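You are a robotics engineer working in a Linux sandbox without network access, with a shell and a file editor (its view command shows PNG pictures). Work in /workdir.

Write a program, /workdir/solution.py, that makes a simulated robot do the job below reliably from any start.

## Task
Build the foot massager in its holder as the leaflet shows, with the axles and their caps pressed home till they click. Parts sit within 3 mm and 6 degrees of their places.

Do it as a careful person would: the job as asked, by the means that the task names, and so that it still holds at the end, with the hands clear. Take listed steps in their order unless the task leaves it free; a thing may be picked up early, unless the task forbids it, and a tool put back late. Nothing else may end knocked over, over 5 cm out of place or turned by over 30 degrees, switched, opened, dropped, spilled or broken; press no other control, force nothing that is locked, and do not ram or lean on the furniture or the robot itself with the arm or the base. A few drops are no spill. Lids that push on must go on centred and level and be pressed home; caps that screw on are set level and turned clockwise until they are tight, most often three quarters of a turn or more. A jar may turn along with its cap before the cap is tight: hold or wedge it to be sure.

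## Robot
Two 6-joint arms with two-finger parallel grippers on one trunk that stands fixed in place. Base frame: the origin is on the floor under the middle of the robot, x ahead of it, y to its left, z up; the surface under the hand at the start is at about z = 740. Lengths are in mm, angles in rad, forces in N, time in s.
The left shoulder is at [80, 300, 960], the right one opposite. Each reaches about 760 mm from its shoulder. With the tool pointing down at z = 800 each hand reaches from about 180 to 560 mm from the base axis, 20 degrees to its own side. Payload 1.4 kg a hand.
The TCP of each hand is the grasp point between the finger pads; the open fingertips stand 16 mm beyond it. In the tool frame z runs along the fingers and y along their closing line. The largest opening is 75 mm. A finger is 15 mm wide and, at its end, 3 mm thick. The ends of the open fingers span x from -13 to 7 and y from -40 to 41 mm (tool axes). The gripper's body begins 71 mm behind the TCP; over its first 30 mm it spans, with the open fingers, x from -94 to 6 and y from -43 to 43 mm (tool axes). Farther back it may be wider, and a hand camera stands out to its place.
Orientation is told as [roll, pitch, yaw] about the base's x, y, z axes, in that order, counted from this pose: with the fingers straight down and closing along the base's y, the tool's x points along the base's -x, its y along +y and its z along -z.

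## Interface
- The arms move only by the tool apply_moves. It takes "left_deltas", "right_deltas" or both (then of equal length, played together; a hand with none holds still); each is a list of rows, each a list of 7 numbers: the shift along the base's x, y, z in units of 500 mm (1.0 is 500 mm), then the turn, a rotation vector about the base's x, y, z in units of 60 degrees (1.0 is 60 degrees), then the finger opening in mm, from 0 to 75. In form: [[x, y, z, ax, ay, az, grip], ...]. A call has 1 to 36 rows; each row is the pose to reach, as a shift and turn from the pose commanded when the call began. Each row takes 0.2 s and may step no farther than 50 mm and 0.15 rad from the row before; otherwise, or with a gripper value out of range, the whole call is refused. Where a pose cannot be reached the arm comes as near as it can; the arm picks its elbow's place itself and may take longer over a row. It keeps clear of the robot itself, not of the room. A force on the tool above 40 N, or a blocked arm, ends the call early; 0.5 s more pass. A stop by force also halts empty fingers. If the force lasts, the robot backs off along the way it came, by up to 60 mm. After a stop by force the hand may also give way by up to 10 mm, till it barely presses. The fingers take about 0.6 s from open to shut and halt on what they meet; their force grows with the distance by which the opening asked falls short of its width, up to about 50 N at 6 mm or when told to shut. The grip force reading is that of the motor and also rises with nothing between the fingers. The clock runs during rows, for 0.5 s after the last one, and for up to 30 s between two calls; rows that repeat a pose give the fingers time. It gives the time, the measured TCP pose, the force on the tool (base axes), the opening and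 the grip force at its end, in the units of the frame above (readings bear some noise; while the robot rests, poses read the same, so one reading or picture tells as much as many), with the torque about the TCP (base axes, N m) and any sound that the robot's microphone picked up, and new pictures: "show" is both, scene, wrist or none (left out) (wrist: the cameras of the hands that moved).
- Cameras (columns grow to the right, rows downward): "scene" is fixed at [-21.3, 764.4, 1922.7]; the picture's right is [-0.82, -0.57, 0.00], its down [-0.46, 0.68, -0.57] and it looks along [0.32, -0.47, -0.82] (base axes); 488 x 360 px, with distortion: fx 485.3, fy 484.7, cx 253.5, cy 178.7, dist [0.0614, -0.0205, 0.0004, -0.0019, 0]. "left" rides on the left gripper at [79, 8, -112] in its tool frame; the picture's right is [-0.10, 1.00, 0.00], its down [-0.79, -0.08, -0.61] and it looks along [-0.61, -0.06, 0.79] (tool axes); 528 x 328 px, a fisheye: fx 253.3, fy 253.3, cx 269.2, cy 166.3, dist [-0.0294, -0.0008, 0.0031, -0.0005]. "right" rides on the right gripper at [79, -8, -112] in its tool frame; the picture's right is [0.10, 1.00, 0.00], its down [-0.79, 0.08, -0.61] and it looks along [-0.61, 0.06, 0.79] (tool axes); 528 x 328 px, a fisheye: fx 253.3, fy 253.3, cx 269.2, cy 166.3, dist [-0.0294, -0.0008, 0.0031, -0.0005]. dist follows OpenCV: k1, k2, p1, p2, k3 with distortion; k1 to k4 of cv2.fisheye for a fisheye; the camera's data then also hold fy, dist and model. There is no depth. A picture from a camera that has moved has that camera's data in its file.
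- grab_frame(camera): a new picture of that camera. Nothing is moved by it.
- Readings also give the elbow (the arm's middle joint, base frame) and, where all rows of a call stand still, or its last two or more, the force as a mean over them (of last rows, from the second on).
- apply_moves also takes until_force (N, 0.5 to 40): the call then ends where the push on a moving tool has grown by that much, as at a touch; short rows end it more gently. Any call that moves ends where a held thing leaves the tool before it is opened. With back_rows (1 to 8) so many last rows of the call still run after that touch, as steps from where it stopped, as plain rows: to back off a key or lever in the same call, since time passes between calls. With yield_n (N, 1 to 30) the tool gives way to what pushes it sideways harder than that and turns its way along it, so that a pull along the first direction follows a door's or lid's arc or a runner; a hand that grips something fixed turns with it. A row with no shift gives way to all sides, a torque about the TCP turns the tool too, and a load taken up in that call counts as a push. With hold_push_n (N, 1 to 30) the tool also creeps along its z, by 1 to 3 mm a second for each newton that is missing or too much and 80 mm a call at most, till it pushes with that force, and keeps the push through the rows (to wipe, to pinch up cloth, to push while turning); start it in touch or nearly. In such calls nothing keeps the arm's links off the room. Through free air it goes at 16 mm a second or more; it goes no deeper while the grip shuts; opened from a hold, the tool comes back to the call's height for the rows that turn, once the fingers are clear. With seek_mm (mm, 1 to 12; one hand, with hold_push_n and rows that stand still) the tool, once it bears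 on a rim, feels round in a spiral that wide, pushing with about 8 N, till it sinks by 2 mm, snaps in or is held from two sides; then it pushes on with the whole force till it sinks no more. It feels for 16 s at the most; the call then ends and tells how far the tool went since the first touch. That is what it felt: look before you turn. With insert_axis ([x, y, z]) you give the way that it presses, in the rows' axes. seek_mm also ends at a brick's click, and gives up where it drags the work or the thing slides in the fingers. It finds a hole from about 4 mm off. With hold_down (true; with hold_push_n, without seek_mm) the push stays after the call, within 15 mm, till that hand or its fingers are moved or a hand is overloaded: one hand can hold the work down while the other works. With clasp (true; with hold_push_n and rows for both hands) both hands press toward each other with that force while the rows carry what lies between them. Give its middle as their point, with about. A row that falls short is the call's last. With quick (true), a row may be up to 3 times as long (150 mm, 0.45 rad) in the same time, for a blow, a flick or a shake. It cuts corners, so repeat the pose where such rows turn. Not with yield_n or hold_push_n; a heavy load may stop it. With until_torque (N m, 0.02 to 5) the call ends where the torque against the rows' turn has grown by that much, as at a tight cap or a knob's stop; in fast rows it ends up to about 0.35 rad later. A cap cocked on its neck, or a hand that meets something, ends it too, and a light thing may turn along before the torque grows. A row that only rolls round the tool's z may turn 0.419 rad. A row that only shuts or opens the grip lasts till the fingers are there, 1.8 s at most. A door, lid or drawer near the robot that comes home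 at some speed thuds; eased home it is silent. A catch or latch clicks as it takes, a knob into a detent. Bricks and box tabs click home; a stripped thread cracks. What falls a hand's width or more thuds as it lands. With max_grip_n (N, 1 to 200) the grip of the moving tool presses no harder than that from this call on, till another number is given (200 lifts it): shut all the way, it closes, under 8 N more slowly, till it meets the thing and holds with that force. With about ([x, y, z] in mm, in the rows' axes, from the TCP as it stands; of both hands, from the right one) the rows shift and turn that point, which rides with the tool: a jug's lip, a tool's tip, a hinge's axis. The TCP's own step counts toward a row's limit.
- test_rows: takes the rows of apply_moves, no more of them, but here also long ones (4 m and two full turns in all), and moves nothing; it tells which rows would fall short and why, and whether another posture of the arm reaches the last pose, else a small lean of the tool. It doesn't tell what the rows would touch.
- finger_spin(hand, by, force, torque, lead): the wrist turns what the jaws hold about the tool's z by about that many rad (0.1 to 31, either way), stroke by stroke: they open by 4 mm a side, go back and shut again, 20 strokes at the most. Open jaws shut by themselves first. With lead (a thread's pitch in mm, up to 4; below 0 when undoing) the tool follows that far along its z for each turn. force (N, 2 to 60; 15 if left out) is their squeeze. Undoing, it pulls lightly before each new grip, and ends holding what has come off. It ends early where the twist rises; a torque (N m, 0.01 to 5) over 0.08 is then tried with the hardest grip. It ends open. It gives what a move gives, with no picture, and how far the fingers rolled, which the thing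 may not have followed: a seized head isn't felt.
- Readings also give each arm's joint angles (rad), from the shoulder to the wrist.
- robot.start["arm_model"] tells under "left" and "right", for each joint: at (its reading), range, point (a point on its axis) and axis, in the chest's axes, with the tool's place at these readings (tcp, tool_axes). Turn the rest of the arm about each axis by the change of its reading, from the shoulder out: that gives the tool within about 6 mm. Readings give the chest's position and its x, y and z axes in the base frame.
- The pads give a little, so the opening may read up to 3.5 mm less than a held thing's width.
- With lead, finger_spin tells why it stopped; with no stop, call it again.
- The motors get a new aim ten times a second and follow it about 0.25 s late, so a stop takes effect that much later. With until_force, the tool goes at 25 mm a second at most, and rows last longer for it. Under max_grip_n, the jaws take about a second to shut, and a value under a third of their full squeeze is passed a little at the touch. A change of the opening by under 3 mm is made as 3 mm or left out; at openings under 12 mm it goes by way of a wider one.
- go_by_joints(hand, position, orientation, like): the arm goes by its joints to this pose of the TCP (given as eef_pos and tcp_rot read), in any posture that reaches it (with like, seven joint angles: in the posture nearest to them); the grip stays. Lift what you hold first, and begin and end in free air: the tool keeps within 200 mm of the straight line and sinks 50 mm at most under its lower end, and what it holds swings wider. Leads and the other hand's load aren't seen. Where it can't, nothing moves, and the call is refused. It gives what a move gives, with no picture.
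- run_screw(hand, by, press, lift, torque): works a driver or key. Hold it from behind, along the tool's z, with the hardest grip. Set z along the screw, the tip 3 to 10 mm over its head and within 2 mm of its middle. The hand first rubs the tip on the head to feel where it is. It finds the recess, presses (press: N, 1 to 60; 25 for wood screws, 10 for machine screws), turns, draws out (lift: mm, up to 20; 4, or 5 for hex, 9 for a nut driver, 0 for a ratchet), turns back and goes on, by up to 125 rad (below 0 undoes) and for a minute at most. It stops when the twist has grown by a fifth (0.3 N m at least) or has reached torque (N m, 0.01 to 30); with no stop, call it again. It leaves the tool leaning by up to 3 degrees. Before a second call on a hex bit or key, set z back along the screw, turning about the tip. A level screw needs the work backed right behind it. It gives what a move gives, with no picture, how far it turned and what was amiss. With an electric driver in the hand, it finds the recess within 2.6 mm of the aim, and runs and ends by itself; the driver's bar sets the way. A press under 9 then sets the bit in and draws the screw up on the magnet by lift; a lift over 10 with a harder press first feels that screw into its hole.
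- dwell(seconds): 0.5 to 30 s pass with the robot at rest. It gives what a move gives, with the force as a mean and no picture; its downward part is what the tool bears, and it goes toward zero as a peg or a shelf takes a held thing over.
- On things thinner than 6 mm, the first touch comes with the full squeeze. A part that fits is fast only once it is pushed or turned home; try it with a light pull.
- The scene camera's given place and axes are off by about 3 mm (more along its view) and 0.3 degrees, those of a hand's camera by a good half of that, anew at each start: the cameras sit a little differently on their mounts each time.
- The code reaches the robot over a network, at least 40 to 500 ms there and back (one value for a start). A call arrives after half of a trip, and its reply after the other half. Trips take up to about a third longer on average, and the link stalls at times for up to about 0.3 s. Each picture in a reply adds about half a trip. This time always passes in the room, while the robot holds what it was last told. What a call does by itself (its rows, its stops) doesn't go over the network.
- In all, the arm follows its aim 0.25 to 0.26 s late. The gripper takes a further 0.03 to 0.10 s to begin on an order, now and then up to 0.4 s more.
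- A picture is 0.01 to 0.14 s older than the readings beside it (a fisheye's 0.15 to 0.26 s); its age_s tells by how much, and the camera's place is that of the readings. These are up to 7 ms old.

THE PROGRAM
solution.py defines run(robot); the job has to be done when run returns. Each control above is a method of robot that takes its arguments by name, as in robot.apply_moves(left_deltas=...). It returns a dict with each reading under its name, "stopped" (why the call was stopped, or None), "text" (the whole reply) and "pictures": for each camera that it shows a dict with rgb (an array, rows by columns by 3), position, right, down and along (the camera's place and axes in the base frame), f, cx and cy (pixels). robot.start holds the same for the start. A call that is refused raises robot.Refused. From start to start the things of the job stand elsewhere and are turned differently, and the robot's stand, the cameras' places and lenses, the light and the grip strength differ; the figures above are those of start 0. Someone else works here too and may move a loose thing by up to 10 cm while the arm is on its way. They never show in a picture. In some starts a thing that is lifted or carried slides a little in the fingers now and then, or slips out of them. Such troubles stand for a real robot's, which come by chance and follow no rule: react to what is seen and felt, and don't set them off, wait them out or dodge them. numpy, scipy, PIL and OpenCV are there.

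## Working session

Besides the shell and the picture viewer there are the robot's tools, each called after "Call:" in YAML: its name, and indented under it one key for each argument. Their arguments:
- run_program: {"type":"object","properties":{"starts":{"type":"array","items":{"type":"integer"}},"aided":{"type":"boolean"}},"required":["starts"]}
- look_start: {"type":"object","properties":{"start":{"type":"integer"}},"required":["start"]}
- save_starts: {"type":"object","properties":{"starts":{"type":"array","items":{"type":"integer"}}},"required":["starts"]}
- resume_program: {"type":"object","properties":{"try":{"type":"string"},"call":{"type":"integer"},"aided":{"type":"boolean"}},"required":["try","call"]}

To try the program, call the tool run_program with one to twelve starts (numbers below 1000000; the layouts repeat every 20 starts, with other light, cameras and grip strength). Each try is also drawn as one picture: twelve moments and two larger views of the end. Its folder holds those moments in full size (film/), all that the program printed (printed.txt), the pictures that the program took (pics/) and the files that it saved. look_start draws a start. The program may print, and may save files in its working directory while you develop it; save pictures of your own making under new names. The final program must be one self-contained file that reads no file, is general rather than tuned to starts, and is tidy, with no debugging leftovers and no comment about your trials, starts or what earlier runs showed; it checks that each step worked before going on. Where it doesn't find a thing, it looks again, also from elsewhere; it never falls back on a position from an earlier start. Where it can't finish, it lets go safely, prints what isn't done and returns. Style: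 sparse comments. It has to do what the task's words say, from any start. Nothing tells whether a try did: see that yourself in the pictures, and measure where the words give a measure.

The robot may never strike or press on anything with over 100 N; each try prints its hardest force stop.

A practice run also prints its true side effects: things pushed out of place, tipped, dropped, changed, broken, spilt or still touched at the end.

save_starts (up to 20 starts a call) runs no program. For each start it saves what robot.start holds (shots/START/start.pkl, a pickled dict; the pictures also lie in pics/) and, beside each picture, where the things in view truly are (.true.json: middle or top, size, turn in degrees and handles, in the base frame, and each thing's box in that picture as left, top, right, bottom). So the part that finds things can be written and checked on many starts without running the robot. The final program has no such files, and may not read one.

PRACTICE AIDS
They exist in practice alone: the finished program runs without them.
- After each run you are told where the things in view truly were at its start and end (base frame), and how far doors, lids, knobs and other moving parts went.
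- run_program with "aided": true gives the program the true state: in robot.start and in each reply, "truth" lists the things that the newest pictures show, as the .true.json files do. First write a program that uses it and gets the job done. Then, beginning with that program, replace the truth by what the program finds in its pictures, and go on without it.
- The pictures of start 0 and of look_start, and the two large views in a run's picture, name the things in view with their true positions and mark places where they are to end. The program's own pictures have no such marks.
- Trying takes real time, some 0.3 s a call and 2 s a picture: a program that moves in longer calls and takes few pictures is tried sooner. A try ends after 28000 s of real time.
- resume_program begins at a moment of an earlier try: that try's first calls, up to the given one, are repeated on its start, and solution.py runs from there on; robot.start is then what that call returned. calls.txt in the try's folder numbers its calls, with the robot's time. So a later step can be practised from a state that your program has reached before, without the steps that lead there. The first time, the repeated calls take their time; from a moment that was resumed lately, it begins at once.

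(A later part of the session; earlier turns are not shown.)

```bash
cd /workdir && cat src/50_map.py
```

```text
def lever(arm):
    """Carries a step (shift, turn) of a body over to a point of it that lies arm away."""
    out = np.eye(6)
    out[:3, 3:] = np.cross(arm, np.eye(3))
    return out


def search(score, covariance, first=3000):
    """The step with the best score, by rounds of ever narrower draws."""
    draw = np.random.default_rng(1)
    root = np.linalg.cholesky(covariance + 1e-12 * np.eye(len(covariance)))
    steps = np.zeros((1, len(root)))
    for count, scale in ((first, 1.2), (600, 0.35), (400, 0.18), (300, 0.09), (200, 0.05)):
        tries = steps[draw.integers(len(steps), size=count)] + scale * draw.normal(size=(count, len(root)))
        steps = np.vstack([steps, tries])
        worth = score(steps @ root.T) - 0.004 * norm(steps) ** 2
        steps = steps[np.argsort(-worth)[:12]]
    return root @ steps[0], worth.max()


class Thing:
    """A rigid body whose pose is kept relative to its parent: the room, another thing or a hand."""

    def __init__(self, kind, local, parent=None):
        self.kind, self.local, self.parent = kind, local, parent
        self.index, self.shade, self.support, self.clash, self.seen = None, 0.0, 0.0, 0.0, 0

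    @property
    def frame(self):
        return self.parent.frame @ self.local if self.parent else self.local

    @property
    def place(self):
        return self.frame[:3, 3]

    def hulls(self):
        frame = self.frame
        return [carry(frame, hull) for hull in self.kind.hulls]

    def nudge(self, step):
        self.local = bump(self.local, step)

    def slope(self, size):
        rows = np.eye(size)[self.index]
        if self.parent:
            base = self.parent.frame
            rows = np.kron(np.eye(2), base[:3, :3]) @ rows + lever(self.place - base[:3, 3]) @ self.parent.slope(size)
        return rows


class Map:
    """The things, the scene camera and the faults of the arms, estimated together from outlines in pictures."""

    def __init__(self):
        self.bodies, self.things, self.arms, self.doubt = [], [], [], np.zeros((0, 0))
        self.racked, self.stand_heading = [-1, 0, 1], 0.0

    def add(self, body, spread):
        body.index = len(self.doubt) + np.arange(len(spread))
        self.doubt = np.pad(self.doubt, (0, len(spread)))
        self.loosen(body, spread)
        self.bodies.append(body)
        if getattr(body, "kind", None):
            self.things.append(body)
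        return body

    def remove(self, thing):
        children = [other for other in self.things if other.parent is thing]
        if thing.kind is STAND:
            self.racked = [round(axle.local[0, 3] / STAND_PITCH) for axle in children]
            self.stand_heading = heading(thing.frame)
        for child in children:
            self.remove(child)
        keep = np.setdiff1d(np.arange(len(self.doubt)), thing.index)
        self.doubt = self.doubt[np.ix_(keep, keep)]
        self.bodies.remove(thing)
        self.things.remove(thing)
        for body in self.bodies:
            body.index = np.searchsorted(keep, body.index)

    def loosen(self, body, spread):
        self.doubt[body.index, body.index] += np.square(spread)

    def fade(self, index, share):
        self.doubt[index] *= share
        self.doubt[:, index] *= share

    def put(self, thing, parent, local, spread):
        thing.parent, thing.local = parent, local
        self.fade(thing.index, 0)
        self.loosen(thing, spread)

    def hand_over(self, thing, parent):
        size, frame = len(self.doubt), thing.frame
        before = thing.slope(size)
        thing.parent, thing.local = parent, inverse(parent.frame) @ frame if parent else frame
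        after = thing.slope(size)
        own = after[:, thing.index].copy()
        after[:, thing.index] = 0
        change = np.eye(size)
        change[thing.index] = own.T @ (before - after)
        self.doubt = change @ self.doubt @ change.T

    def of(self, family):
        return [thing for thing in self.things if thing.kind.family == family]

    def relative(self, body, other):
        """How the pose of body as seen from other depends on the estimate."""
        size = len(self.doubt)
        return body.slope(size) - lever(body.frame[:3, 3] - other.frame[:3, 3]) @ other.slope(size)

    def nudge(self, step):
        for body in self.bodies:
            body.nudge(step[body.index])

    def stage(self, view):
        """Draws what the view should show: how many bodies cover each pixel, and where the robot hides them."""
        view.frame = view.mount.frame @ view.offset
        view.things = [thing for thing in self.things if view.covers(thing.hulls()[0])]
        view.crowd, view.robot = np.zeros(view.shape, np.uint8), view.shelf()
        for thing in view.things:
            for hull in thing.hulls() if thing.kind is not LEAFLET else ():
                layer = np.zeros(view.shape, np.uint8)
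                view.paint(layer, hull, 1)
                view.crowd += layer
        for arm in self.arms:
            for hull in arm.hulls(arm is view.mount):
                if view.covers(hull):
                    view.paint(view.robot, hull, 1, grow=2)

    def contour(self, view, thing):
        """Points of the thing's outline and holes that are open to view, with their outward directions."""
        frame, held = thing.frame, thing.parent is view.mount
        parts = [(hull, thing.kind.colour) for hull in thing.hulls()]
        if unit(view.eye - thing.place) @ frame[:3, 2] > 0.35:
            parts += [(carry(frame, hole), "hole") for hole in thing.kind.holes]
        for hull, look in parts:
            points, outward = outline(hull, view.eye, (1.5 if look == "hole" else 3.0) / view.focal[0])
            pixels = view.project(points)
            normals = unit(view.project(points + 0.1 * outward) - pixels)
            inner, outer = pixels - 2 * normals, pixels + 2.5 * normals
            clear = view.pick(view.valid, inner) & view.pick(view.valid, outer) > 0
            clear &= held | (view.pick(view.robot, pixels) == 0)
            if look == "hole":
                clear &= held | (view.pick(view.crowd, pixels) <= len(thing.kind.hulls))
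                clear &= np.ptp(pixels, axis=0).max() > 6
            else:
                clear &= (view.pick(view.crowd, outer) == 0) & (view.pick(view.crowd, inner) <= 1)
            if clear.sum() > 3:
                yield look, points[clear], outward[clear], pixels[clear], normals[clear]

    def vagueness(self, mount):
        """How the pose of a camera's mount beside the holder depends on the estimate, and its covariance."""
        holders = self.of("holder")
        rows = self.relative(mount, holders[0]) if holders else mount.slope(len(self.doubt))
        return rows, rows @ self.doubt @ rows.T

    def register(self, view):
        """A first, rough turn and shift of a camera whose pose is too vague for outlines to be traced."""
        things = [thing for thing in view.things if thing.parent not in self.arms and thing.kind not in (LEAFLET, AXLE)]
        rows, vague = self.vagueness(view.mount)
        if not things or np.trace(vague[3:, 3:]) < 0.015 ** 2:
            return None
        inner, outer = [], []
        for thing in things:
            points, outward = outline(thing.hulls()[0], view.eye, 0.04)
            margin = min(0.02 * norm(thing.place - view.eye), thing.kind.block[1] / 2)
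            inner.append(points - margin * outward)
            outer.append(points + margin * outward)
        inner, outer = np.vstack(inner), np.vstack(outer)
        image = cv2.GaussianBlur(view.wood.astype(np.float32) - view.blue, (0, 0), 2.5)
        mount = view.mount.frame

        def score(steps):
            back = mount @ inverse(bump(mount, steps))
            within, beside = (view.pick(image, view.project(carry(back, points))) for points in (inner, outer))
            return (np.minimum(within, 0) + np.maximum(within, 0) * np.maximum(-beside, 0) * 2).mean(1)

        step, _ = search(score, vague)
        return rows, step

    def trace(self, view, thing, doubt, slack):
        """The offsets of the thing's edges in the view from where they are expected, and their slopes."""
        rows = self.relative(thing, view.mount)
        vague = rows @ doubt @ rows.T
        slopes, offsets, count = [], [], 0
        for look, points, outward, pixels, normals in self.contour(view, thing):
            pull = np.stack([((view.project(points + 0.1 * way) - pixels) * normals).sum(1) * 10
                             for way in np.eye(3)], 1)
            slope = np.c_[pull, np.cross(points - thing.place, pull)]
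            reach = min(2.5 * np.sqrt(np.einsum("ni,ij,nj->n", slope, vague, slope).mean()) + slack, 14)
            offset, found = view.edges(pixels, normals, reach if thing.seen else min(reach, slack + 2), look)
            slopes.append(np.c_[slope, np.eye(2)[int(look == "hole")] + 0 * pixels][found])
            offsets.append(offset[found])
            count += len(found)
        return (rows, np.vstack(slopes), np.concatenate(offsets), count) if count else None

    def fit(self, views, only=None):
        size = len(self.doubt)
        prior, doubt, total = self.doubt, self.doubt, np.zeros(size)
        for view in views:
            self.stage(view)
            rough = self.register(view) if view.mount in self.arms and not only else None
            if rough:
                rows, step = rough
                gain = doubt @ rows.T @ inverse(rows @ doubt @ rows.T + np.diag([4, 4, 4, 1e-4, 1e-4, 1e-4]) / 100)
                self.nudge(gain @ step)
                total = total + gain @ step
                doubt = doubt - 0.9 * gain @ rows @ doubt
        for slack in (3.0, 3.0, 2.2, 1.8):
            traces = []
            for view in views:
                self.stage(view)
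                traces += [(view, thing, self.trace(view, thing, doubt, slack))
                           for thing in view.things if not only or thing in only]
            traces = [(view, thing, *found) for view, thing, found in traces if found and len(found[2]) > 3]
            step = np.zeros(size)
            for scale in (2 * slack, slack, slack / 2, slack / 3):
                info, pull = np.zeros((size, size)), np.zeros(size)
                for view, thing, rows, slope, offset, _ in traces:
                    weight = 4 / (1 + ((offset - slope[:, :6] @ (rows @ step)) / scale) ** 2) ** 2
                    a, b = slope.T * weight @ slope, slope.T * weight @ offset
                    pixel = norm(thing.place - view.eye) / view.focal[0]
                    shift = np.hypot(0.12, 0.2 * pixel)
                    flaws = np.r_[np.full(3, shift), np.full(3, shift / max(thing.kind.block)), 0.4, 0.5]
                    share = np.eye(8) - a @ inverse(a + np.diag(flaws ** -2.0))
                    used = np.flatnonzero(rows.any(0))
                    info[np.ix_(used, used)] += rows[:, used].T @ (share @ a)[:6, :6] @ rows[:, used]
                    pull += rows.T @ (share @ b)[:6]
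                doubt = np.linalg.solve(np.eye(size) + prior @ info, prior)
                step = doubt @ (pull + info @ total) - total
            self.nudge(step)
            total += step
        self.doubt = (doubt + doubt.T) / 2
        for thing in only or self.things:
            thing.support, thing.clash = 0.0, 0.0
        for view, thing, rows, slope, offset, count in traces:
            close = np.sum(np.abs(offset - slope[:, :6] @ (rows @ step)) < 1.3)
            thing.support = max(thing.support, close / max(count, 12))
        for view in views:
            self.stage(view)
            for thing in view.things:
                if not only or thing in only:
                    self.judge(view, thing)

    @staticmethod
    def bare(view, thing, margin):
        """The share of the thing's outline, taken margin pixels inside, at which the view shows the table cloth."""
        hull = thing.hulls()[0]
        if not view.covers(hull):
            return None
        points, outward = outline(hull, view.eye, 3.0 / view.focal[0])
        pixel = norm(thing.place - view.eye) / view.focal[0]
        inner = view.project(points - min(margin * pixel, thing.kind.block[1]) * outward)
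        clear = view.pick(view.valid, inner) > 0
        if thing.parent is not view.mount:
            clear &= view.pick(view.robot, inner) == 0
        return view.pick(view.blue, inner[clear]).mean() if clear.sum() >= max(6, 0.3 * len(clear)) else None

    def judge(self, view, thing):
        """Notes how far the picture gainsays the thing, and whether it is of light or dark wood."""
        bare = self.bare(view, thing, 2.5)
        if bare is None:
            return
        thing.clash = max(thing.clash, bare)
        thing.seen += thing.support > 0.4
        if thing.kind.family in SHADES and not thing.parent and bare < 0.15 and unit(view.eye - thing.place)[2] > 0.6:
            points, outward = outline(thing.hulls()[0], view.eye, 2.0 / view.focal[0])
            top = thing.hulls()[0].mean(0)
            top[2] = 2 * top[2] - TABLE
            face = top + (points - top) * [0.55, 0.55, 0]
            inner, outer = view.project(face), view.project(points + 12 * outward)
            clear = (view.pick(view.blue | ~view.valid, inner, 1) == 0) & (view.pick(view.robot, inner) == 0)
            own = view.pick(view.light, inner)[clear & (view.pick(view.crowd, inner) == 1)]
            cloth = view.pick(view.light, outer)[view.pick(view.blue, outer) > 0]
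            if len(own) > 5 and len(cloth) > 5:
                thing.shade += np.clip(np.log(np.percentile(own, 60) / np.percentile(cloth, 70) / 1.15), -0.3, 0.3)
                thing.kind = SHADES[thing.kind.family][int(thing.shade > 0)]

    def detect(self, views, patterns):
        """Adds what lies on the table in one of the views, is not known yet and is gainsaid by none of them."""
        found, added = [], []
        for view in views:
            self.stage(view)
            found += [(worth, kind, frame, view) for worth, kind, frame in self.sightings(view, patterns)]
        for worth, kind, frame, view in sorted(found, key=lambda entry: -entry[0]):
            if kind is STAND and np.cos(heading(frame) - self.stand_heading) < 0:
                frame = frame @ standing(0, 0, np.pi, 0)
            thing = Thing(kind, frame)
            middle = kind.hulls[0].mean(0)
            core = carry(frame, middle + (kind.hulls[0][::3] - middle) * [[[0.2]], [[0.5]], [[0.8]]]).reshape(-1, 3)
            if (len(self.of(kind.family)) >= STOCK[kind.family] + SURPLUS * (kind not in (HOLDER, STAND))
                    or np.mean(view.pick(view.crowd, view.project(core)) > 0) > 0.5
                    or any(block_distance(carry(inverse(other.frame), core), other.kind.block).min() < 0
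                           for other in self.things if other.parent not in self.arms)
                    or any((self.bare(other, thing, 5) or 0) > 0.5 for other in views)):
                continue
            added.append(self.add(thing, [60, 60, 0.15, 0.002, 0.002, 0.2]))
            for k in self.racked if kind is STAND else ():
                added.append(self.add(Thing(AXLE, pose([k * STAND_PITCH, 0, 8]), thing), [0.7, 0.7, 0.2, 0.015, 0.015, 0]))
            for other in views:
                self.stage(other)
        return added

    def sightings(self, view, patterns):
        known = cv2.dilate(view.crowd, np.ones((3, 3), np.uint8))
        for leaflet in self.of("leaflet"):
            view.paint(known, leaflet.hulls()[0], 1)
        for colour, own in (("wood", view.wood & ~view.red), ("red", view.red)):
            free = (cv2.dilate(own.astype(np.uint8), np.ones((3, 3), np.uint8)) > 0) & ~view.blue & (known == 0)
            count, labels = cv2.connectedComponents(cv2.morphologyEx(free.astype(np.uint8), cv2.MORPH_OPEN, np.ones((3, 3))))
            for label in range(1, count):
                pixels = np.argwhere(labels == label)[:, ::-1]
                spots = view.on_plane(pixels, TABLE + 12)
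                near = (spots[:, 0] > 140) & (spots[:, 0] < 760) & (np.abs(spots[:, 1]) < 760)
                near &= unit(view.eye - spots)[:, 2] > 0.45
                for kind, rests in patterns if near.sum() > 8 else ():
                    if kind.colour == colour:
                        yield from self.match(view, kind, rests, pixels[near], spots[near].mean(0), free)

    @staticmethod
    def match(view, kind, rests, pixels, spot, free):
        """Slides the outline of the kind, in each of its resting poses, over a patch of pixels."""
        middle = kind.hulls[0].mean(0)
        for rest in rests:
            centre = carry(rest, middle)
            frame = shifted(rest, np.r_[spot[:2] - centre[:2], TABLE])
            points, outward = outline(carry(frame, kind.hulls[0]), view.eye, 0.004)
            rim = view.project(points)
            area = cv2.contourArea(rim.astype(np.float32))
            if len(pixels) < 0.2 * area:
                return
            some = np.linspace(0, len(rim), 32, endpoint=False).astype(int)
            normals = unit(view.project(points + 0.1 * outward) - rim)[some]
            rim = rim[some] - view.project(carry(frame, middle))
            margin = min(max(1.6, 0.08 * np.sqrt(area)), 0.2 * norm(rim).min() + 1)
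            tries = pixels[(pixels % max(int(margin / 1.4), 1) == 0).all(1)]
            inner, outer, core = (tries[:, None] + ring for ring in (rim - margin * normals, rim + margin * normals, rim / 2))
            worth = (view.pick(free, inner) * (0.35 + 0.65 * view.pick(view.blue, outer)) - 0.3 * view.pick(free, outer)
                     - view.pick(view.blue, inner) - view.pick(view.blue, core)).mean(1)
            while len(worth) and worth.max() > 0.5:
                best = tries[worth.argmax()]
                at = view.on_plane(best, TABLE + centre[2])
                yield worth.max() + 0.5 * (kind.block[0] > 50), kind, shifted(rest, np.r_[at[:2] - centre[:2], TABLE])
                worth[norm(tries - best) < 0.6 * np.sqrt(area)] = 0

    def find_leaflet(self, view, holder):
        """Looks behind the holder for the white foot and sides of the leaflet on the cloth."""
        foot, side = np.linspace(-200, 200, 15), np.linspace(10, 90, 5)
        inner = carry(LEAFLET_SLOPE, np.vstack([grid((7,), foot, (0,)), grid(side, (-205, 205), (0,))]))
        outer = np.vstack([grid((-8,), foot, (0,)), carry(LEAFLET_SLOPE, grid(side, (-220, 220), (0,)))])
        guess = np.array([holder.place[0] + 220, holder.place[1] + 60, 0])
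        white, blue = (cv2.GaussianBlur(mask.astype(np.float32), (0, 0), 1.2) for mask in (view.white, view.blue))

        def score(steps):
            within, beside = (view.project(carry(standing(*(guess + steps).T), points)) for points in (inner, outer))
            return (view.pick(white, within) * (0.3 + 0.7 * view.pick(blue, beside)) - view.pick(blue, within)).mean(1)

        step, worth = search(score, np.diag([25.0, 70.0, 0.09]) ** 2, 8000)
        if worth > 0.55:
            self.add(Thing(LEAFLET, standing(*(guess + step)) @ LEAFLET_SLOPE), [6, 10, 0.5, 0.002, 0.01, 0.02])
```

```bash
cd /workdir && cat src/80_plan.py src/90_job.py
```

```text
# The leaflet's steps: what goes on the three axles, and how high above the base board.
STEPS = [((AXLE,) * 3, -AXLE_DEPTH), ((RIBBED, KNOBBED, RIBBED), 0), ((KNOBBED, RIBBED, KNOBBED), 42), ((RAIL,), 84),
         ((KNOBBED, RIBBED, KNOBBED), 98), ((RIBBED, KNOBBED, RIBBED), 140), ((END,), 182), ((CAP,) * 3, 200)]
OPENING = {"axle": 34, "roller": 58, "board": 70, "cap": 42}
HOVER, THREAD, HARDEST = 30.0, 30.0, 40


class Seat:
    """The place of one part in the massager."""

    def __init__(self, kind, slot, height):
        self.kind, self.slot, self.height, self.part = kind, slot, height, None
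        self.local = pose([slot * PITCH, 0, BASE_TOP + height])
        self.entry = AXLE_DEPTH if kind is AXLE else AXLE_LENGTH - AXLE_DEPTH - height
        self.clicks = kind in (AXLE, CAP)

    def __str__(self):
        return f"the {self.kind.name} at {self.height:.0f} mm over hole {self.slot + 2}"


def grips(kind):
    """Ways to hold an upright part, as tool poses in its frame."""
    found = []
    if kind is AXLE:
        for tilt, height in grid((60, 66, 72), (78, 90, 105)):
            found.append(pose([0, 0, height], tool(0, tilt)) @ pose([3, 0, -3]))
    elif kind.family == "roller":
        for tilt in range(10, 51, 5):
            found.append(pose([0, 0, 27], tool(0, tilt)) @ pose([3, 0, -4]))
    else:
        for tilt, along in grid(range(0, 51, 10 if kind is CAP else 5), (0,) if kind is CAP else (-60, -23, 0, 23)):
            height = 2 + 5 * (np.cos(np.radians(tilt)) + np.sin(np.radians(tilt)))
            found.append(pose([along, 0, height], tool(0, tilt)) @ pose([-2, 0, -11]))
    return np.array(found)


def turns(kind):
    """The turns about its own axis that leave a part as it is."""
    return standing(0, 0, np.radians(np.arange(0, 360, 180 if kind.family == "board" else 12)), 0)


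def approach(kind, frames):
    """Where the hand waits before it takes a part and after it has let go."""
    if kind is AXLE:
        return shifted(frames, -45 * unit(frames[..., :3, 2] * [1, 1, 0]) + 10 * UP)
    return shifted(frames, (55 if kind.family == "roller" else 45) * UP)


class Planner:
    """Rates the ways to take a part and to set it down; an infinite cost marks what cannot be done."""

    def __init__(self, rig):
        self.rig = rig

    def strain(self, arm, frames, opening, least, **options):
        """The cost of having the hand at each of these poses."""
        flat = frames.reshape(-1, 4, 4)
        cost = np.full(len(flat), np.inf)
        near = np.flatnonzero(arm.leeway(arm.backward(flat)) > -0.1) if len(flat) else []
        if len(near):
            q = arm.posture(flat[near])
            leeway = arm.leeway(q)
            good = (leeway > 0.06) & (norm(gap(arm.truly(q), flat[near]) * SELF_SPAN) < 1)
            if good.any():
                room = self.rig.clearance(arm, q[good], opening, alone=True, **options) - least
                cost[near[good]] = np.where(room > 0, 3 * np.exp(-room / 4) + 3 * np.exp(-leeway[good] / 0.12), np.inf)
        return cost.reshape(frames.shape[:-2])

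    def at_table(self, arm, kind, frame, holds, part=None):
        """For each hold, the least cost of taking or leaving a part at this frame, and the tool pose for it."""
        frames = frame @ turns(kind)[None] @ holds[:, None]
        cost = np.zeros(frames.shape[:2])
        for way in (frames, approach(kind, frames), shifted(frames, 50 * UP)):
            good = np.isfinite(cost)
            cost[good] = np.maximum(cost[good], self.strain(arm, way[good], OPENING[kind.family], 3, skip=[part]))
        best = np.arange(len(holds)), cost.argmin(1)
        return cost[best], frames[best]

    def at_seat(self, arm, seat, holds):
        """For each hold, the least cost of fitting a part, and the tool pose with the part at its seat."""
        kind = seat.kind
        frames = self.rig.holder.frame @ seat.local @ turns(kind)[None] @ holds[:, None]
        cost = np.zeros(frames.shape[:2])
        for rise, least in ((seat.entry + HOVER, 6), (seat.entry, 4), (max(seat.entry - THREAD - 6, 0), 3)):
            good = np.isfinite(cost)
            here = self.strain(arm, shifted(frames[good], rise * UP), 2 * kind.block[1] + 12, least)
            cost[good] = np.maximum(cost[good], here)
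        good = np.isfinite(cost)
        if seat.clicks and good.any():
            aims = arm.pushing(arm.posture(frames[good]), HARDEST)
            centres, radii = arm.balls(aims, 30)
            room = np.min([(block_distance(carry(inverse(frame), centres), block) - radii).min(1)
                           for frame, block in FIXTURES], 0) - 12
            cost[good] += np.where((room > 0) & (arm.leeway(aims) > 0.04), 2 * np.exp(-np.abs(room) / 8), np.inf)
        best = np.arange(len(holds)), cost.argmin(1)
        return cost[best], frames[best]

    def spots(self, kind):
        """Free places on the table, the roomiest first."""
        places = grid(np.arange(230, 561, 15), np.arange(-380, 301, 15), (TABLE + 10,))
        room = np.min([block_distance(carry(inverse(thing.frame), places), thing.kind.block)
                       for thing in self.rig.map.things if thing.parent not in self.rig.arms], 0)
        balls, found = kind_balls(kind), []
        while room.max() > kind.block[1] + 16 and len(found) < 30:
            place = places[room.argmax()]
            room[norm(places - place) < 45] = 0
            for yaw in np.radians(np.arange(0, 180, 30)) if kind.family == "board" else (0.0,):
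                frame = standing(*place[:2], yaw)
                if all((block_distance(carry(inverse(thing.frame) @ frame, balls[:, :3]), thing.kind.block)
                        - balls[:, 3]).min() > 14 for thing in self.rig.map.things if thing.parent not in self.rig.arms):
                    found.append(frame)
        return found

    def relays(self, seat):
        """Places to leave a part for a second grip, each with the cost of fitting it from there."""
        kind, holds = seat.kind, grips(seat.kind)
        ends = {arm: self.at_seat(arm, seat, holds)[0] for arm in self.rig.arms}
        for spot in self.spots(kind) if kind is not AXLE else ():
            there = {arm: self.at_table(arm, kind, spot, holds)[0] for arm in ends}
            yield spot, there, min((there[arm] + ends[arm]).min() for arm in ends) + 2.5

    def fetch(self, parts, seat):
        """The best arm, part and tool pose to take it."""
        kind, arms = seat.kind, self.rig.arms
        holds = grips(kind)
        starts = [(arm, part, *self.at_table(arm, kind, part.frame, holds, part)) for arm in arms for part in parts]

        def cheapest(onward):
            return [((cost + onward[arm]).min(), arm, part, frames[(cost + onward[arm]).argmin()])
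                    for arm, part, cost, frames in starts]

        options = cheapest({arm: self.at_seat(arm, seat, holds)[0] for arm in arms})
        if min([option[0] for option in options], default=0) > 3:
            for _, there, rest in self.relays(seat):
                options += cheapest({arm: there[arm] + rest for arm in arms})
        cost, *choice = min(options, key=lambda option: option[0], default=[np.inf])
        if np.isinf(cost):
            raise Trouble(f"no {kind.name} is within reach")
        return choice

    def deliver(self, arm, seat):
        """The tool pose at which the load is to end, and whether that is its seat or a place on the table."""
        hold = inverse(arm.load.local)[None]
        cost, frames = self.at_seat(arm, seat, hold)
        options = [(cost[0], frames[0], True)]
        for spot, _, rest in self.relays(seat) if cost[0] > 3 else ():
            cost, frames = self.at_table(arm, seat.kind, spot, hold)
            options.append((cost[0] + rest, frames[0], False))
        cost, *choice = min(options, key=lambda option: option[0])
        if np.isinf(cost):
            raise Trouble(f"the {seat.kind.name} can be neither fitted nor set down as it is held")
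        return choice
ROUGH = np.array([2.5, 2.5, 2.5, 0.04, 0.04, 0.04])
FINE = np.array([0.8, 0.8, 3.0, 0.02, 0.02, 0.04])


class Job(Rig):
    def __init__(self, robot):
        super().__init__(robot)
        self.plan = Planner(self)
        self.steps = [[Seat(kind, k - len(kinds) // 2, height) for k, kind in enumerate(kinds)]
                      for kinds, height in STEPS]

    @property
    def holder(self):
        return self.map.of("holder")[0]

    @property
    def clicked(self):
        return "snap" in self.sounds or "click" in self.sounds

    def survey(self):
        for arm in self.arms:
            self.drive(arm, np.linspace(arm.angles, self.perch(arm, np.degrees(arm.angles[0])), 10))
            self.drive(arm, np.linspace(arm.angles, self.perch(arm, -70), 10), 40)
        self.look(self.scene)
        for arm in self.arms:
            for waist, roll in ((30, 0), (25, 70), (-15, -70), (-30, 0)):
                self.drive(arm, np.linspace(arm.angles, self.perch(arm, waist, roll), 10), 40)
                self.look(arm)
        self.look(self.scene)

    def loose(self, kind):
        return [part for part in self.map.things if part.kind is kind and part.parent not in (self.holder, *self.arms)]

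    def scour(self, found):
        """Looks over the table, patch by patch, until found() holds."""
        for arm in self.arms:
            self.park(arm)
        self.look(self.scene)
        for y, x in grid((-110, 110, -330, 330, -550, 550), (280, 540)):
            if found():
                return
            target, arm = np.array([x, y, TABLE]), self.arms[int(y < 0)]

            def worth(eyes):
                return 3 * unit(eyes - target)[:, 2] - np.abs(norm(eyes - target) - 330) / 100

            self.park(self.other(arm))
            if self.observe(arm, target[None], worth):
                self.look(arm)

    def make_way(self, arm, postures):
        other = self.other(arm)
        if not self.apart(other, other.angles, [arm.balls(q, 75) for q in postures]):
            self.park(other)

    def go(self, arm, frame, *later):
        postures = arm.posture(np.array([frame, *later]))
        self.make_way(arm, postures)
        self.travel(arm, postures[0])

    def sight(self, arm, part):
        self.map.loosen(part, [1, 1, 0, 0, 0, 0.02])
        self.look(arm)
        if part not in self.map.things or part.clash > 0.2:
            raise Trouble(f"the {part.kind.name} is not where it was")

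    def fetch(self, seat):
        self.look(self.scene)
        if not self.loose(seat.kind):
            self.scour(lambda: self.loose(seat.kind))
        arm, part, goal = self.plan.fetch(self.loose(seat.kind), seat)
        kind, local = part.kind, inverse(part.frame) @ goal
        arm.grip = OPENING[kind.family]
        self.go(arm, approach(kind, goal), goal)
        self.sight(arm, part)
        if np.isinf(self.plan.strain(arm, (part.frame @ local)[None], arm.grip, 0, skip=[part])[0]):
            raise Trouble(f"something is in the way of the {kind.name}")
        self.glide(arm, part.frame @ local)
        self.sight(arm, part)
        self.settle(arm, part.frame @ local, np.zeros(3), ROUGH)
        self.grip(arm, 0)
        if not arm.holds(kind):
            self.grip(arm, OPENING[kind.family])
            self.glide(arm, approach(kind, arm.frame))
            raise Trouble(f"the {kind.name} is not between the fingers")
        self.map.hand_over(part, arm)
        arm.load = part
        self.map.loosen(part, [0.7, 2, 0.7, 0.03, 0.02, 0.03])
        self.measure(arm)
        self.lift(arm, 52)
        return arm

    def lift(self, arm, height):
        lifted = shifted(arm.frame, height * UP)
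        for _ in range(3):
            if lifted[2, 3] - arm.frame[2, 3] > 6:
                self.glide(arm, lifted, 10)

    def release(self, arm, parent, local, spread):
        part, arm.load = arm.load, None
        self.grip(arm, min(2 * part.kind.block[1] + 16, 75))
        self.map.put(part, parent, local, spread)

    def leave(self, arm, goal):
        part = arm.load
        spot = goal @ part.local
        self.go(arm, shifted(goal, 45 * UP), goal)
        self.look(arm)
        self.glide(arm, shifted(spot, 6 * UP) @ inverse(part.local))
        self.settle(arm, shifted(spot, -1 * UP) @ inverse(part.local), np.zeros(3), ROUGH)
        self.release(arm, None, standing(*part.place[:2], heading(part.frame)), [3, 3, 0.15, 0.002, 0.002, 0.05])
        self.glide(arm, approach(part.kind, arm.frame))
        self.look(arm)

    def mouth(self, seat):
        """Where the underside of the part first meets what it fits on or in."""
        frame = self.holder.frame @ seat.local @ pose(seat.entry * UP)
        if seat.kind is not AXLE:
            axles = [other.part for other in self.steps[0] if other.slot == seat.slot or seat.kind.family == "board"]
            tops = np.array([carry(axle.frame, AXLE_LENGTH * UP) for axle in axles])
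            frame[:3, 3] = tops.mean(0)
            if len(tops) > 1:
                frame[:3, :3] = turn(2, np.arctan2(*(tops[2] - tops[0])[1::-1]))
        return frame

    def aligned(self, arm, seat, rise):
        """The tool pose that holds the load on the axis of its seat, this far above the mouth."""
        mouth = self.mouth(seat)
        yaw = heading(inverse(mouth) @ arm.load.frame)
        if seat.kind.family == "board":
            yaw = np.pi * round(yaw / np.pi)
        return mouth @ standing(0, 0, yaw, rise) @ inverse(arm.load.local)

    def offset(self, arm, seat):
        return carry(inverse(self.mouth(seat)), arm.load.place)

    def watch(self, arm, target, postures):
        """Brings the other camera to where it sees the target from the side."""
        other = self.other(arm)
        sight = unit((target - (arm.truly(postures[0]) @ arm.camera)[:3, 3]) * [1, 1, 0])

        def worth(eyes):
            way = unit(target - eyes)
            return -np.abs(norm(target - eyes) - 190) / 100 - 2 * np.abs(way @ sight) - 2 * np.abs(way[:, 2] + 0.4)

        if self.observe(other, target + grid((0,), (0,), (-30, 40)), worth, [arm.balls(q, 50) for q in postures]):
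            return [arm, other]
        self.make_way(arm, postures)
        return [arm]

    def swing(self, arm, seat, rise):
        """The posture from which the shoulder alone, which keeps to its arc, lowers the load into the mouth."""
        q = arm.posture(self.aligned(arm, seat, 0))
        rate = (lever(arm.load.place - arm.frame[:3, 3]) @ arm.jacobian(q))[:, 1]
        return q + np.eye(6)[1] * rise / rate[2], rate

    def dip(self, arm, seat, rate):
        aim = arm.q.copy()
        aim[1] += arm.drag(arm.q)[1] - (self.offset(arm, seat)[2] + (7 if seat.clicks else 15)) / rate[2]
        self.send(arm, arm.spaced(np.array([arm.aim, aim]), 4))

    def enter(self, arm, seat, eyes):
        for attempt in range(6):
            self.drive(arm, np.linspace(arm.angles, self.swing(arm, seat, 12 if attempt else 9)[0], 8)[1:], 8)
            self.ease(arm)
            for _ in range(4):
                self.measure(*eyes)
                q, rate = self.swing(arm, seat, 7)
                goal = shifted(arm.truly(q), np.r_[self.draw.normal(size=2), 0] * min(attempt, 3) * 0.4)
                if self.settle(arm, goal, arm.load.local[:3, 3], FINE, rate) < 3:
                    break
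            self.dip(arm, seat, rate)
            if self.press(arm, seat) if seat.clicks else self.offset(arm, seat)[2] < -7:
                return
            self.glide(arm, self.aligned(arm, seat, 12), 8)
        raise Trouble(f"{seat} does not go on")

    def press(self, arm, seat):
        """Pushes the load straight down, harder and harder, till it clicks."""
        self.sounds, start = "", arm.q.copy()
        for force in range(8, HARDEST + 1, 4):
            self.send(arm, arm.spaced(np.array([arm.aim, arm.pushing(start, force)]), 10), rest=2)
            if self.clicked or arm.force[2] > 33:
                break
        self.send(arm, arm.spaced(np.array([arm.aim, (arm.q + start) / 2]), 15))
        return self.clicked

    def fit(self, arm, seat, goal):
        part = arm.load
        postures = arm.posture(shifted(goal, (seat.entry + np.array([HOVER, -min(THREAD, seat.entry)]))[:, None] * UP))
        if seat.clicks:
            postures = np.vstack([postures, arm.pushing(postures[1], HARDEST / 2), arm.pushing(postures[1], HARDEST)])
        self.make_way(arm, postures[:1])
        self.travel(arm, postures[0])
        eyes = self.watch(arm, self.mouth(seat)[:3, 3], postures)
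        self.map.loosen(part, [1.5, 0.2, 1.5, 0.01, 0.04, 0.01])
        self.measure(*eyes)
        self.enter(arm, seat, eyes)
        if not seat.clicks:
            self.glide(arm, self.aligned(arm, seat, -min(THREAD, seat.entry)), 5)
        self.release(arm, self.holder, seat.local, [0.7, 0.7, 1.5, 0.01, 0.01, 0.005])
        seat.part = part
        self.glide(arm, approach(part.kind, arm.frame))

    def recover(self):
        for arm in self.arms:
            if arm.load and not arm.holds(arm.load.kind):
                self.map.remove(arm.load)
                arm.load = None
            if not arm.sure:
                self.anchor(arm)
            if arm.frame[2, 3] < TABLE + 290:
                self.lift(arm, 40)

    def mount(self, seat):
        for _ in range(8):
            if seat.part:
                return
            try:
                arm = next((arm for arm in self.arms if arm.load), None) or self.fetch(seat)
                goal, fits = self.plan.deliver(arm, seat)
                if fits:
                    self.fit(arm, seat, goal)
                else:
                    self.leave(arm, goal)
            except Trouble as trouble:
                print(f"Trying again: {trouble}.")
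                self.recover()
        if not seat.part:
            raise Trouble(f"{seat} could not be fitted")

    def inspect(self, step):
        """Looks at the parts of a step from the front."""
        middle = carry(self.holder.frame, (BASE_TOP + max(step[0].height, 0) + step[0].kind.height / 2) * UP)
        front = self.holder.frame[:3, 1] * -np.sign(self.holder.frame[0, 1])
        targets = middle + grid((0,), (-65, 65), (-20, 30))

        def worth(eyes):
            way = unit(eyes - middle)
            return -np.abs(norm(eyes - middle) - 220) / 100 + 3 * way @ front - 2 * np.abs(way[:, 2] - 0.3)

        arm = self.arms[int(middle[1] < 0)]
        self.park(self.other(arm))
        if self.observe(arm, targets, worth):
            self.measure(arm)

    def build(self):
        if not self.map.things:
            self.survey()
        for step in self.steps:
            if not all(seat.part for seat in step):
                for seat in step[::-1]:
                    self.mount(seat)
                self.inspect(step)
        for arm in self.arms:
            self.park(arm)
```

```bash
cd /workdir && cat dev.py exp4.py exp7.py build.py; cat lg.py mv.py rect.py crop.py
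```

```text
# ---- development aids (never part of the final program)
import pickle, time
np.set_printoptions(precision=2, suppress=True, linewidth=200)
_out = open('log.txt', 'w', buffering=1)
def log(*a): print(*a, file=_out)
def overlay(M, view, k=2):
    M.stage(view)
    im = cv2.resize(np.clip(view.rgb[..., ::-1], 0, 255).astype(np.uint8), None, fx=k, fy=k, interpolation=cv2.INTER_CUBIC)
    for t in view.things:
        c = (0, 255, 0) if t.kind in (RIBBED, END) else (255, 255, 0) if t.kind in (KNOBBED, RAIL) else (255, 0, 255)
        if t.clash > .15: c = (0, 0, 255)
        for h in t.hulls() + [carry(t.frame, h) for h in t.kind.holes]:
            p = view.project(outline(h, view.eye, 0.005)[0])
            for a in np.rint(((p + .5) * k - .5) * 8).astype(np.int32)[::2]: cv2.circle(im, tuple(map(int, a)), 4, c, -1, cv2.LINE_AA, 3)
    return im
class Spy:
    def __init__(s, robot):
        s.r, s.start, s.Refused, s.n, s.last = robot, robot.start, robot.Refused, 0, robot.start
    def __getattr__(s, name):
        def call(**kw):
            o = getattr(s.r, name)(**kw); s.n += 1
            if name != 'grab_frame': s.last = o
            if 'truth' in o: s.truth = o['truth']
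            extra = [l for l in o['text'].split('\n') if l and not l.startswith(('left_', 'right_', 'clock', 'chest', 'left joints', 'right joints', 'stops so'))] if name != 'grab_frame' else []
            extra += [k for k in o if not k.startswith(('left', 'right', 'clock', 'chest', 'text', 'stopped', 'pictures', 'truth', 'heard', 'stops so'))] if name != 'grab_frame' else []
            if extra or o.get('stopped'): log('   #%d' % s.n, extra)
            return o
        return call
_measure = Rig.measure
def measure(self, *mounts):
    t0 = time.process_time()
    before = [m.frame.copy() for m in mounts]
    views = _measure(self, *mounts)
    for v, b in zip(views, before):
        name = getattr(v.mount, 'side', 'scene')
        cv2.imwrite('o%03d_%s.jpg' % (self.robot.n, name), overlay(self.map, v), [cv2.IMWRITE_JPEG_QUALITY, 85])
        g = gap(v.mount.frame, b); load = getattr(v.mount, 'load', None)
        log('  look #%d %s moved %s %.2fdeg sup %s %s %.1fs' % (self.robot.n, name, g[:3].round(1), np.degrees(norm(g[3:])),
              ''.join('%d' % min(9, t.support * 10) for t in v.things), '' if not load else 'load %s %s %.2f' % (load.local[:3, 3].round(1), (load.local[:3, 2] * 57).round(1), load.support), time.process_time() - t0))
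    return views
Rig.measure = measure
_look = Rig.look
def look(self, *mounts, **kw):
    old = set(self.map.things)
    views = _look(self, *mounts, **kw)
    text = ''.join(' +%s%s' % (t.kind.name[:3], t.place[:2].round()) for t in self.map.things if t not in old) + ''.join(' -%s%s' % (t.kind.name[:3], t.place[:2].round()) for t in old if t not in self.map.things)
    if text: log('  MAP #%d' % self.robot.n, text if len(text) < 200 else len(self.map.things))
    return views
Rig.look = look

_settle = Rig.settle
def settle(self, arm, goal, point, slack, *more):
    n = self.robot.n; miss = lambda: (lever(arm.frame[:3, :3] @ point) @ gap(goal, arm.frame)) * [1, 1, 1, 57, 57, 57]
    m0 = miss(); ok = _settle(self, arm, goal, point, slack, *more)
    log('  settle #%d' % self.robot.n, ok, self.robot.n - n, 'calls', m0.round(1), '->', miss().round(1))
    return ok
Rig.settle = settle

_send = Rig.send
TRACE = []
def send(self, arm, aims, *a, **kw):
    q0, a0 = arm.q.copy(), arm.aim.copy()
    try: return _send(self, arm, aims, *a, **kw)
    finally:
        print(self.robot.n, arm.side, len(aims), 'daim', ((arm.aim - a0) * 1000).round(1), 'dq', ((arm.q - q0) * 1000).round(1), 'lag', ((arm.aim - arm.q) * 1000).round(), 'F', arm.force, 'tau', tau(self, arm), 'q', arm.q, file=_moves)
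_moves = open('moves.txt', 'w', buffering=1)
Rig.send = send

def tau(job, arm):
    o = job.robot.last
    return -arm.jacobian(arm.q).T @ np.r_[np.array(o.get(arm.side + '_mean force', o[arm.side + '_force'])) / 1000, o[arm.side + '_moment']]

T0 = time.time()
KINDS = dict(RIBBED=RIBBED, KNOBBED=KNOBBED, END=END, RAIL=RAIL, CAP=CAP, AXLE=AXLE, HOLDER=HOLDER, STAND=STAND, LEAFLET=LEAFLET)
def checkpoint(job):
    log('CHECKPOINT', job.robot.n, 'clock', job.robot.last['clock'], 'wall %.0f cpu %.0f' % (time.time() - T0, time.process_time()))
    def enc(o):
        if isinstance(o, Kind): return ('kind', [k for k, v in KINDS.items() if v is o][0])
        if isinstance(o, Spy): return ('robot',)
        if type(o).__name__ in ('Job', 'Map', 'Arm', 'Thing', 'Seat', 'Planner'):
            if id(o) not in table: table[id(o)] = None; table[id(o)] = (type(o).__name__, {k: enc(v) for k, v in vars(o).items()})
            return ('obj', id(o))
        if isinstance(o, list): return ('list', [enc(v) for v in o])
        return ('raw', o)
    table = {}; root = enc(job)
    pickle.dump((root, table, job.robot.n), open('state%04d.pkl' % job.robot.n, 'wb'))
def restore(path, robot):
    root, table, n = pickle.load(open(path, 'rb') if isinstance(path, str) else path)
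    objs = {k: object.__new__(globals()[c]) for k, (c, _) in table.items()}
    def dec(e): return KINDS[e[1]] if e[0] == 'kind' else robot if e[0] == 'robot' else objs[e[1]] if e[0] == 'obj' else [dec(v) for v in e[1]] if e[0] == 'list' else e[1]
    for k, (c, v) in table.items(): vars(objs[k]).update({a: dec(b) for a, b in v.items()})
    if robot: robot.n = n
    return dec(root)

def wrap(cls, name, after=None, before=None):
    inner = getattr(cls, name)
    def outer(self, *a, **kw):
        if before: before(self, *a)
        out = inner(self, *a, **kw)
        if after: after(self, out, *a)
        return out
    setattr(cls, name, outer)
wrap(Job, 'fetch', before=lambda j, seat: checkpoint(j), after=lambda j, arm, seat: log('  width', arm.width, 'in hand', arm.load.local[:3, 3], arm.load.local[:3, 2]))
wrap(Planner, 'fetch', lambda p, o, parts, seat: log('PLAN #%d' % p.rig.robot.n, seat, o[0].side, o[1].place.round(), o[2][:3, 2]))
wrap(Planner, 'deliver', lambda p, o, arm, seat: o[1] or log('RELAY to', (o[0] @ arm.load.local)[:3, 3].round()))
wrap(Job, 'dip', lambda j, o, arm, seat, rate: log('  dipped #%d' % j.robot.n, j.offset(arm, seat).round(1), 'F', arm.force))
wrap(Job, 'press', lambda j, o, arm, seat: log('  pressed #%d' % j.robot.n, o, j.offset(arm, seat).round(1), lean(arm.load.frame).round(1), 'F', arm.force))
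wrap(Job, 'inspect', lambda j, o, step: [log('  seated', (s.part.local[:3, 3] - s.local[:3, 3]).round(1), (s.part.local[:3, 2] * 57).round(1), round(s.part.support, 2), round(s.part.clash, 2)) for s in step])
_print = print
def print(*a, **kw):
    if 'file' not in kw: _print('SAY', *a, file=_out)
    _print(*a, **kw)
PULSES = open('pulses.txt', 'w', buffering=1)
def _pulse(arm, o, step): arm.lastpulse = (arm.q.copy(), arm.aim - arm.q, o[1] - arm.q)
wrap(Arm, 'pulse', _pulse)
wrap(Arm, 'learn', before=lambda arm, step, went: _print(arm.sign, *np.r_[np.concatenate(arm.lastpulse), step, went, arm.drag(arm.q), arm.weight(arm.q)].round(5), file=PULSES))
SHADE = open('shade.txt', 'w', buffering=1)
def _judge(M, o, view, thing):
    if thing.kind.family in SHADES and not thing.parent and (M.bare(view, thing, 2.5) or 0) < 0.15 and unit(view.eye - thing.place)[2] > 0.6:
        points, outward = outline(thing.hulls()[0], view.eye, 2.0 / view.focal[0])
        top = thing.hulls()[0].mean(0); top[2] = 2 * top[2] - TABLE
        inner, outer = view.project(top + (points - top) * [0.55, 0.55, 0]), view.project(points + 12 * outward)
        clear = (view.pick(view.blue | ~view.valid, inner, 1) == 0) & (view.pick(view.robot, inner) == 0) & (view.pick(view.crowd, inner) == 1)
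        cl = view.pick(view.blue, outer) > 0
        if clear.sum() > 5 and cl.sum() > 5:
            own = [np.percentile(view.pick(view.rgb[..., k], inner)[clear], 60) for k in range(3)]
            cloth = [np.percentile(view.pick(view.rgb[..., k], outer)[cl], 70) for k in range(3)]
            _print(id(thing), thing.kind.family, getattr(view.mount, 'side', 'scene'), *thing.place[:2].round(), round(norm(view.eye - thing.place)), *np.round(own + cloth), *np.median(view.rgb[view.blue], 0).round(), file=SHADE)
wrap(Map, 'judge', _judge)
def run(robot):
    import traceback
    job = Job(Spy(robot))
    try: job.build(); print('DONE')
    except Exception as e:
        log(traceback.format_exc()); print('FAILED', e)
    log('END wall %.0f cpu %.0f' % (time.time() - T0, time.process_time()))
def tell(job, what):
    log(what, [(t['name'][:8], t['centre'], t['size'], t.get('tilt'), t.get('foot_top_z')) for t in job.robot.truth if 'cap' in t['name'] or 'axle' in t['name']], len(job.robot.truth))
def press(job, arm, seat):
    start = arm.q.copy(); out = []
    for force in (3, 4, 6, 8, 10, 12, 15, 18, 22, 26, 10):
        job.send(arm, arm.spaced(np.array([arm.aim, arm.pushing(start, force)]), 10), rest=2)
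        out.append('%d:%.1f/%.0f%s' % (force, job.offset(arm, seat)[2], arm.force[2], job.robot.last.get('heard', '')))
    job.send(arm, arm.spaced(np.array([arm.aim, (arm.q + start) / 2]), 15))
    log('P', ' '.join(out), job.offset(arm, seat), lean(arm.load.frame))
    job.view(arm); tell(job, 'T')
    return True
Job.press = press
def run(robot):
    import traceback
    job = restore(STATE, Spy(robot))
    try:
        for seat in job.steps[-1][::-1]:
            arm = job.fetch(seat)
            goal, fits = job.plan.deliver(arm, seat)
            job.fit(arm, seat, goal)
        top = carry(job.holder.frame, (BASE_TOP + 210) * UP)
        arm = job.arms[1]
        job.park(job.arms[0])
        def worth(eyes): return -np.abs(norm(eyes - top) - 150) / 50 - np.abs(eyes[:, 2] - top[2]) / 15 - np.abs(eyes[:, 1] - top[1]) / 100
        job.observe(arm, top + grid((0,), (-50, 50), (0,)), worth)
        for seat in job.steps[-1]: job.map.loosen(seat.part, [1, 1, 3, .05, .05, 0])
        job.measure(arm); tell(job, 'end')
        for seat in job.steps[-1]: log(seat.part.local[:3, 3] - seat.local[:3, 3])
    except Exception as e:
        log(traceback.format_exc()); print('FAILED', e)
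import glob,sys,base64,zlib
def source(upto='99'):
    return '\n\n\n'.join(open(f).read().strip('\n') for f in sorted(glob.glob('/workdir/src/*.py')) if f.split('/')[-1][:2]<=upto)+'\n'
if __name__=='__main__':
    s=source()
    for extra in sys.argv[1:]:
        if extra.endswith('.pkl'): s+='\n\nimport base64,zlib,io\nSTATE=io.BytesIO(zlib.decompress(base64.b64decode(%r)))\n'%base64.b64encode(zlib.compress(open(extra,'rb').read()))
        else: s+='\n\n'+open(extra).read()
    open('/workdir/solution.py','w').write(s)
    compile(s,'solution.py','exec')
    open('/workdir/lib.py','w').write(source())
    print(len(s.split('\n')),'lines')
import sys,re
run,s=sys.argv[1],sys.argv[2]; a=int(sys.argv[3]) if len(sys.argv)>3 else 0; b=int(sys.argv[4]) if len(sys.argv)>4 else 99999
opts=sys.argv[5] if len(sys.argv)>5 else ''
n=0
for l in open(f'/workdir/runs/{int(run):03d}_start{s}/log.txt'):
    m=re.search(r'#(\d+)|CHECKPOINT (\d+)',l)
    if m: n=int(m.group(1) or m.group(2))
    if not a<=n<=b: continue
    l=re.sub(r"'stops so far(: \d+)?',? ?",'',l)
    if l.rstrip().endswith(' []'): continue
    if l.startswith('  look') and 'l' not in opts: continue
    if l.startswith('  settle') and 's' not in opts: continue
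    if l.startswith('    ') and not l.startswith('   #'): continue
    if 'heard: thud' in l and len(l)<28 and 't' not in opts: continue
    if l.startswith(('  width','CHECK')) and 'q' in opts: continue
    print(re.sub(r' +',' ',l.rstrip())[:230])
import sys
from an10 import *
m=parse(f'runs/{int(sys.argv[1]):03d}_start{sys.argv[2]}/moves.txt')
for n,side,k,da,dq,lag,F,tau,q in m:
    if int(sys.argv[3])<=n<=int(sys.argv[4]):
        Lk=Linkage(-1 if side=='left' else 1); f=Lk.forward(q)
        print(n,side[0],k,'dq',dq.round().astype(int),'lag',lag.astype(int),'dTCP',(Lk.jacobian(q)@dq/1000)[:3].round(1),'F',F)
from dbg import *
import sys,glob
from PIL import Image
ns={}; exec(build.source(),ns)
src=open('dev.py').read()
import os; os.makedirs('/tmp/w',exist_ok=True); os.chdir('/tmp/w'); exec(src,ns); os.chdir('/workdir')
def state(p): return ns['restore'](p,None)
def pic(f):
    d=json.load(open(f[:-4]+'.json')); d['rgb']=np.array(Image.open(f).convert('RGB')); return d
if __name__=='__main__':
    job=state('runs/018_start2/state0541.pkl'); leaf=job.map.of('leaflet')[0]
    best=[]
    for f in sorted(glob.glob('runs/018_start2/pics/*_left.png')+glob.glob('runs/018_start2/pics/*_right.png')):
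        d=json.load(open(f[:-4]+'.json')); arm=job.arms['right' in f]
        if 'position' not in d: continue
        fr=camera_frame(d); c=carry(leaf.frame,[100,0,0]); v=unit(c-fr[:3,3])
        if v@fr[:3,2]>.85: best.append((norm(c-fr[:3,3])/max(abs(v@leaf.frame[:3,2]),.1),f))
    best.sort(); print(best[:6])
import sys,cv2,numpy as np
# crop.py out scale file:x,y,w,h ...
k=float(sys.argv[2]); ims=[]
for a in sys.argv[3:]:
    f,b=a.split(':'); x,y,w,h=map(int,b.split(','))
    ims.append(cv2.resize(cv2.imread(f)[y:y+h,x:x+w],None,fx=k,fy=k,interpolation=cv2.INTER_CUBIC))
H=max(i.shape[0] for i in ims)
cv2.imwrite(sys.argv[1],np.hstack([cv2.copyMakeBorder(i,0,H-i.shape[0],0,4,0) for i in ims]))
```

```bash
cd /workdir && ls v | tail -40; ls runs; ls runs/021_start2 | head -50; cat runs/021_start2/log.txt | cut -c1-400 | tail -30
```

```text
a.png
m0.png
m1.png
m2.png
m3.png
002_start1
003_start2
004_start2
004_start22
005_start2
006_start0
006_start2
007_start2
008_start2
009_start2
010_start2
011_start2
012_start2
013_start2
014_start2
015_start3
016_start2
017_start0
017_start2
018_start1
018_start2
018_start4
018_start5
018_start6
018_start7
019_start2
020_start2
021_start2
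calls.txt
film
film.png
log.txt
moves.txt
o111_scene.jpg
o113_right.jpg
o115_right.jpg
o120_right.jpg
o127_left.jpg
o127_right.jpg
o131_left.jpg
o131_right.jpg
o139_left.jpg
o139_right.jpg
pics
printed.txt
pulses.txt
shade.txt
solution.py
state0110.pkl
PLAN #111 the cap at 200 mm over hole 3 right [ 386. -272.  740.] [ 0.45 -0.22 -0.87]
  look #113 right moved [-2.2 -2.  -0.5] 0.08deg sup 050967008992  0.2s
  look #115 right moved [3.4 2.  1.5] 0.67deg sup 04854006972  0.2s
  settle #118 3 3 calls [ 3.6 -0.7  1.3  0.6 -1.2 -0.4] -> [ 0.6 -0.2  0.7  0.3 -0.4  0.1]
  look #120 right moved [ 0.4 -0.4  0.2] 0.11deg sup 05865006971 load [ 6.1 -1.7 18.1] [-27.5   0.3 -49.9] 0.97 0.2s
  width 20.7 in hand [ 6.13 -1.73 18.06] [-0.48  0.01 -0.88]
  look #127 right moved [ 0.4  1.2 -0.1] 0.30deg sup 9999999899796 load [ 6.5 -1.6 18.3] [-26.9   0.5 -50.2] 0.70 0.5s
  look #127 left moved [-1.3 -1.4 -1. ] 0.27deg sup 9999999940999989709960  0.5s
  look #131 right moved [-1.   1.3  0.6] 0.15deg sup 9999999599798 load [ 6.5 -1.6 18.4] [-26.8   0.6 -50.3] 0.74 0.5s
  look #131 left moved [-0.3 -0.5  0.1] 0.09deg sup 9999999940999999709980  0.5s
  settle #137 6 6 calls [ 0.6 -1.8  3.9  0.9  0.4  0. ] -> [ 0.5 -0.2  1.7 -0.  -0.5  0.1]
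  look #139 right moved [ 0.6 -0.1  0. ] 0.03deg sup 9999999799798 load [ 6.4 -1.6 18.4] [-26.5   0.5 -50.5] 0.74 0.5s
  look #139 left moved [-0.2 -0.6  0.3] 0.16deg sup 9999999940999989709980  0.5s
  settle #139 0 0 calls [-0.1 -0.1  1.7 -0.3 -0.3  0. ] -> [-0.1 -0.1  1.7 -0.3 -0.3  0. ]
  dipped #140 [ 0.1 -1.  -7.3] F [-3.2 -4.3 -0.4]
   #146 ['heard: snap']
P 3:-7.3/-1 4:-7.3/2 6:-7.6/3 8:-8.2/4 10:-9.1/7 12:-10.1/12snap 15:-11.2/11 18:-11.7/18 22:-14.3/21 26:-16.1/22 10:-9.6/11 [-1.43 -1.49 -8.51] 0.7932055618337883
T [('wooden a', [380.0, 95.0, 862.0], [10.0, 10.0, 224.0], 0, [750.0, 974.0]), ('wooden a', [379.0, 50.0, 862.0], [10.0, 10.0, 224.0], 0, [750.0, 974.0])] 16
Traceback (most recent call last):
  File "solution.py", line 1719, in run
    job.fit(arm, seat, goal)
    ~~~~~~~^^^^^^^^^^^^^^^^^
  File "solution.py", line 1509, in fit
    self.glide(arm, approach(part.kind, arm.frame))
    ~~~~~~~~~~^^^^^^^^^^^^^^^^^^^^^^^^^^^^^^^^^^^^^
  File "solution.py", line 1016, in glide
    raise Trouble(f"a pose lies beyond the {arm.side} arm")
<run_path>.Trouble: a pose lies beyond the right arm

SAY FAILED a pose lies beyond the right arm
```

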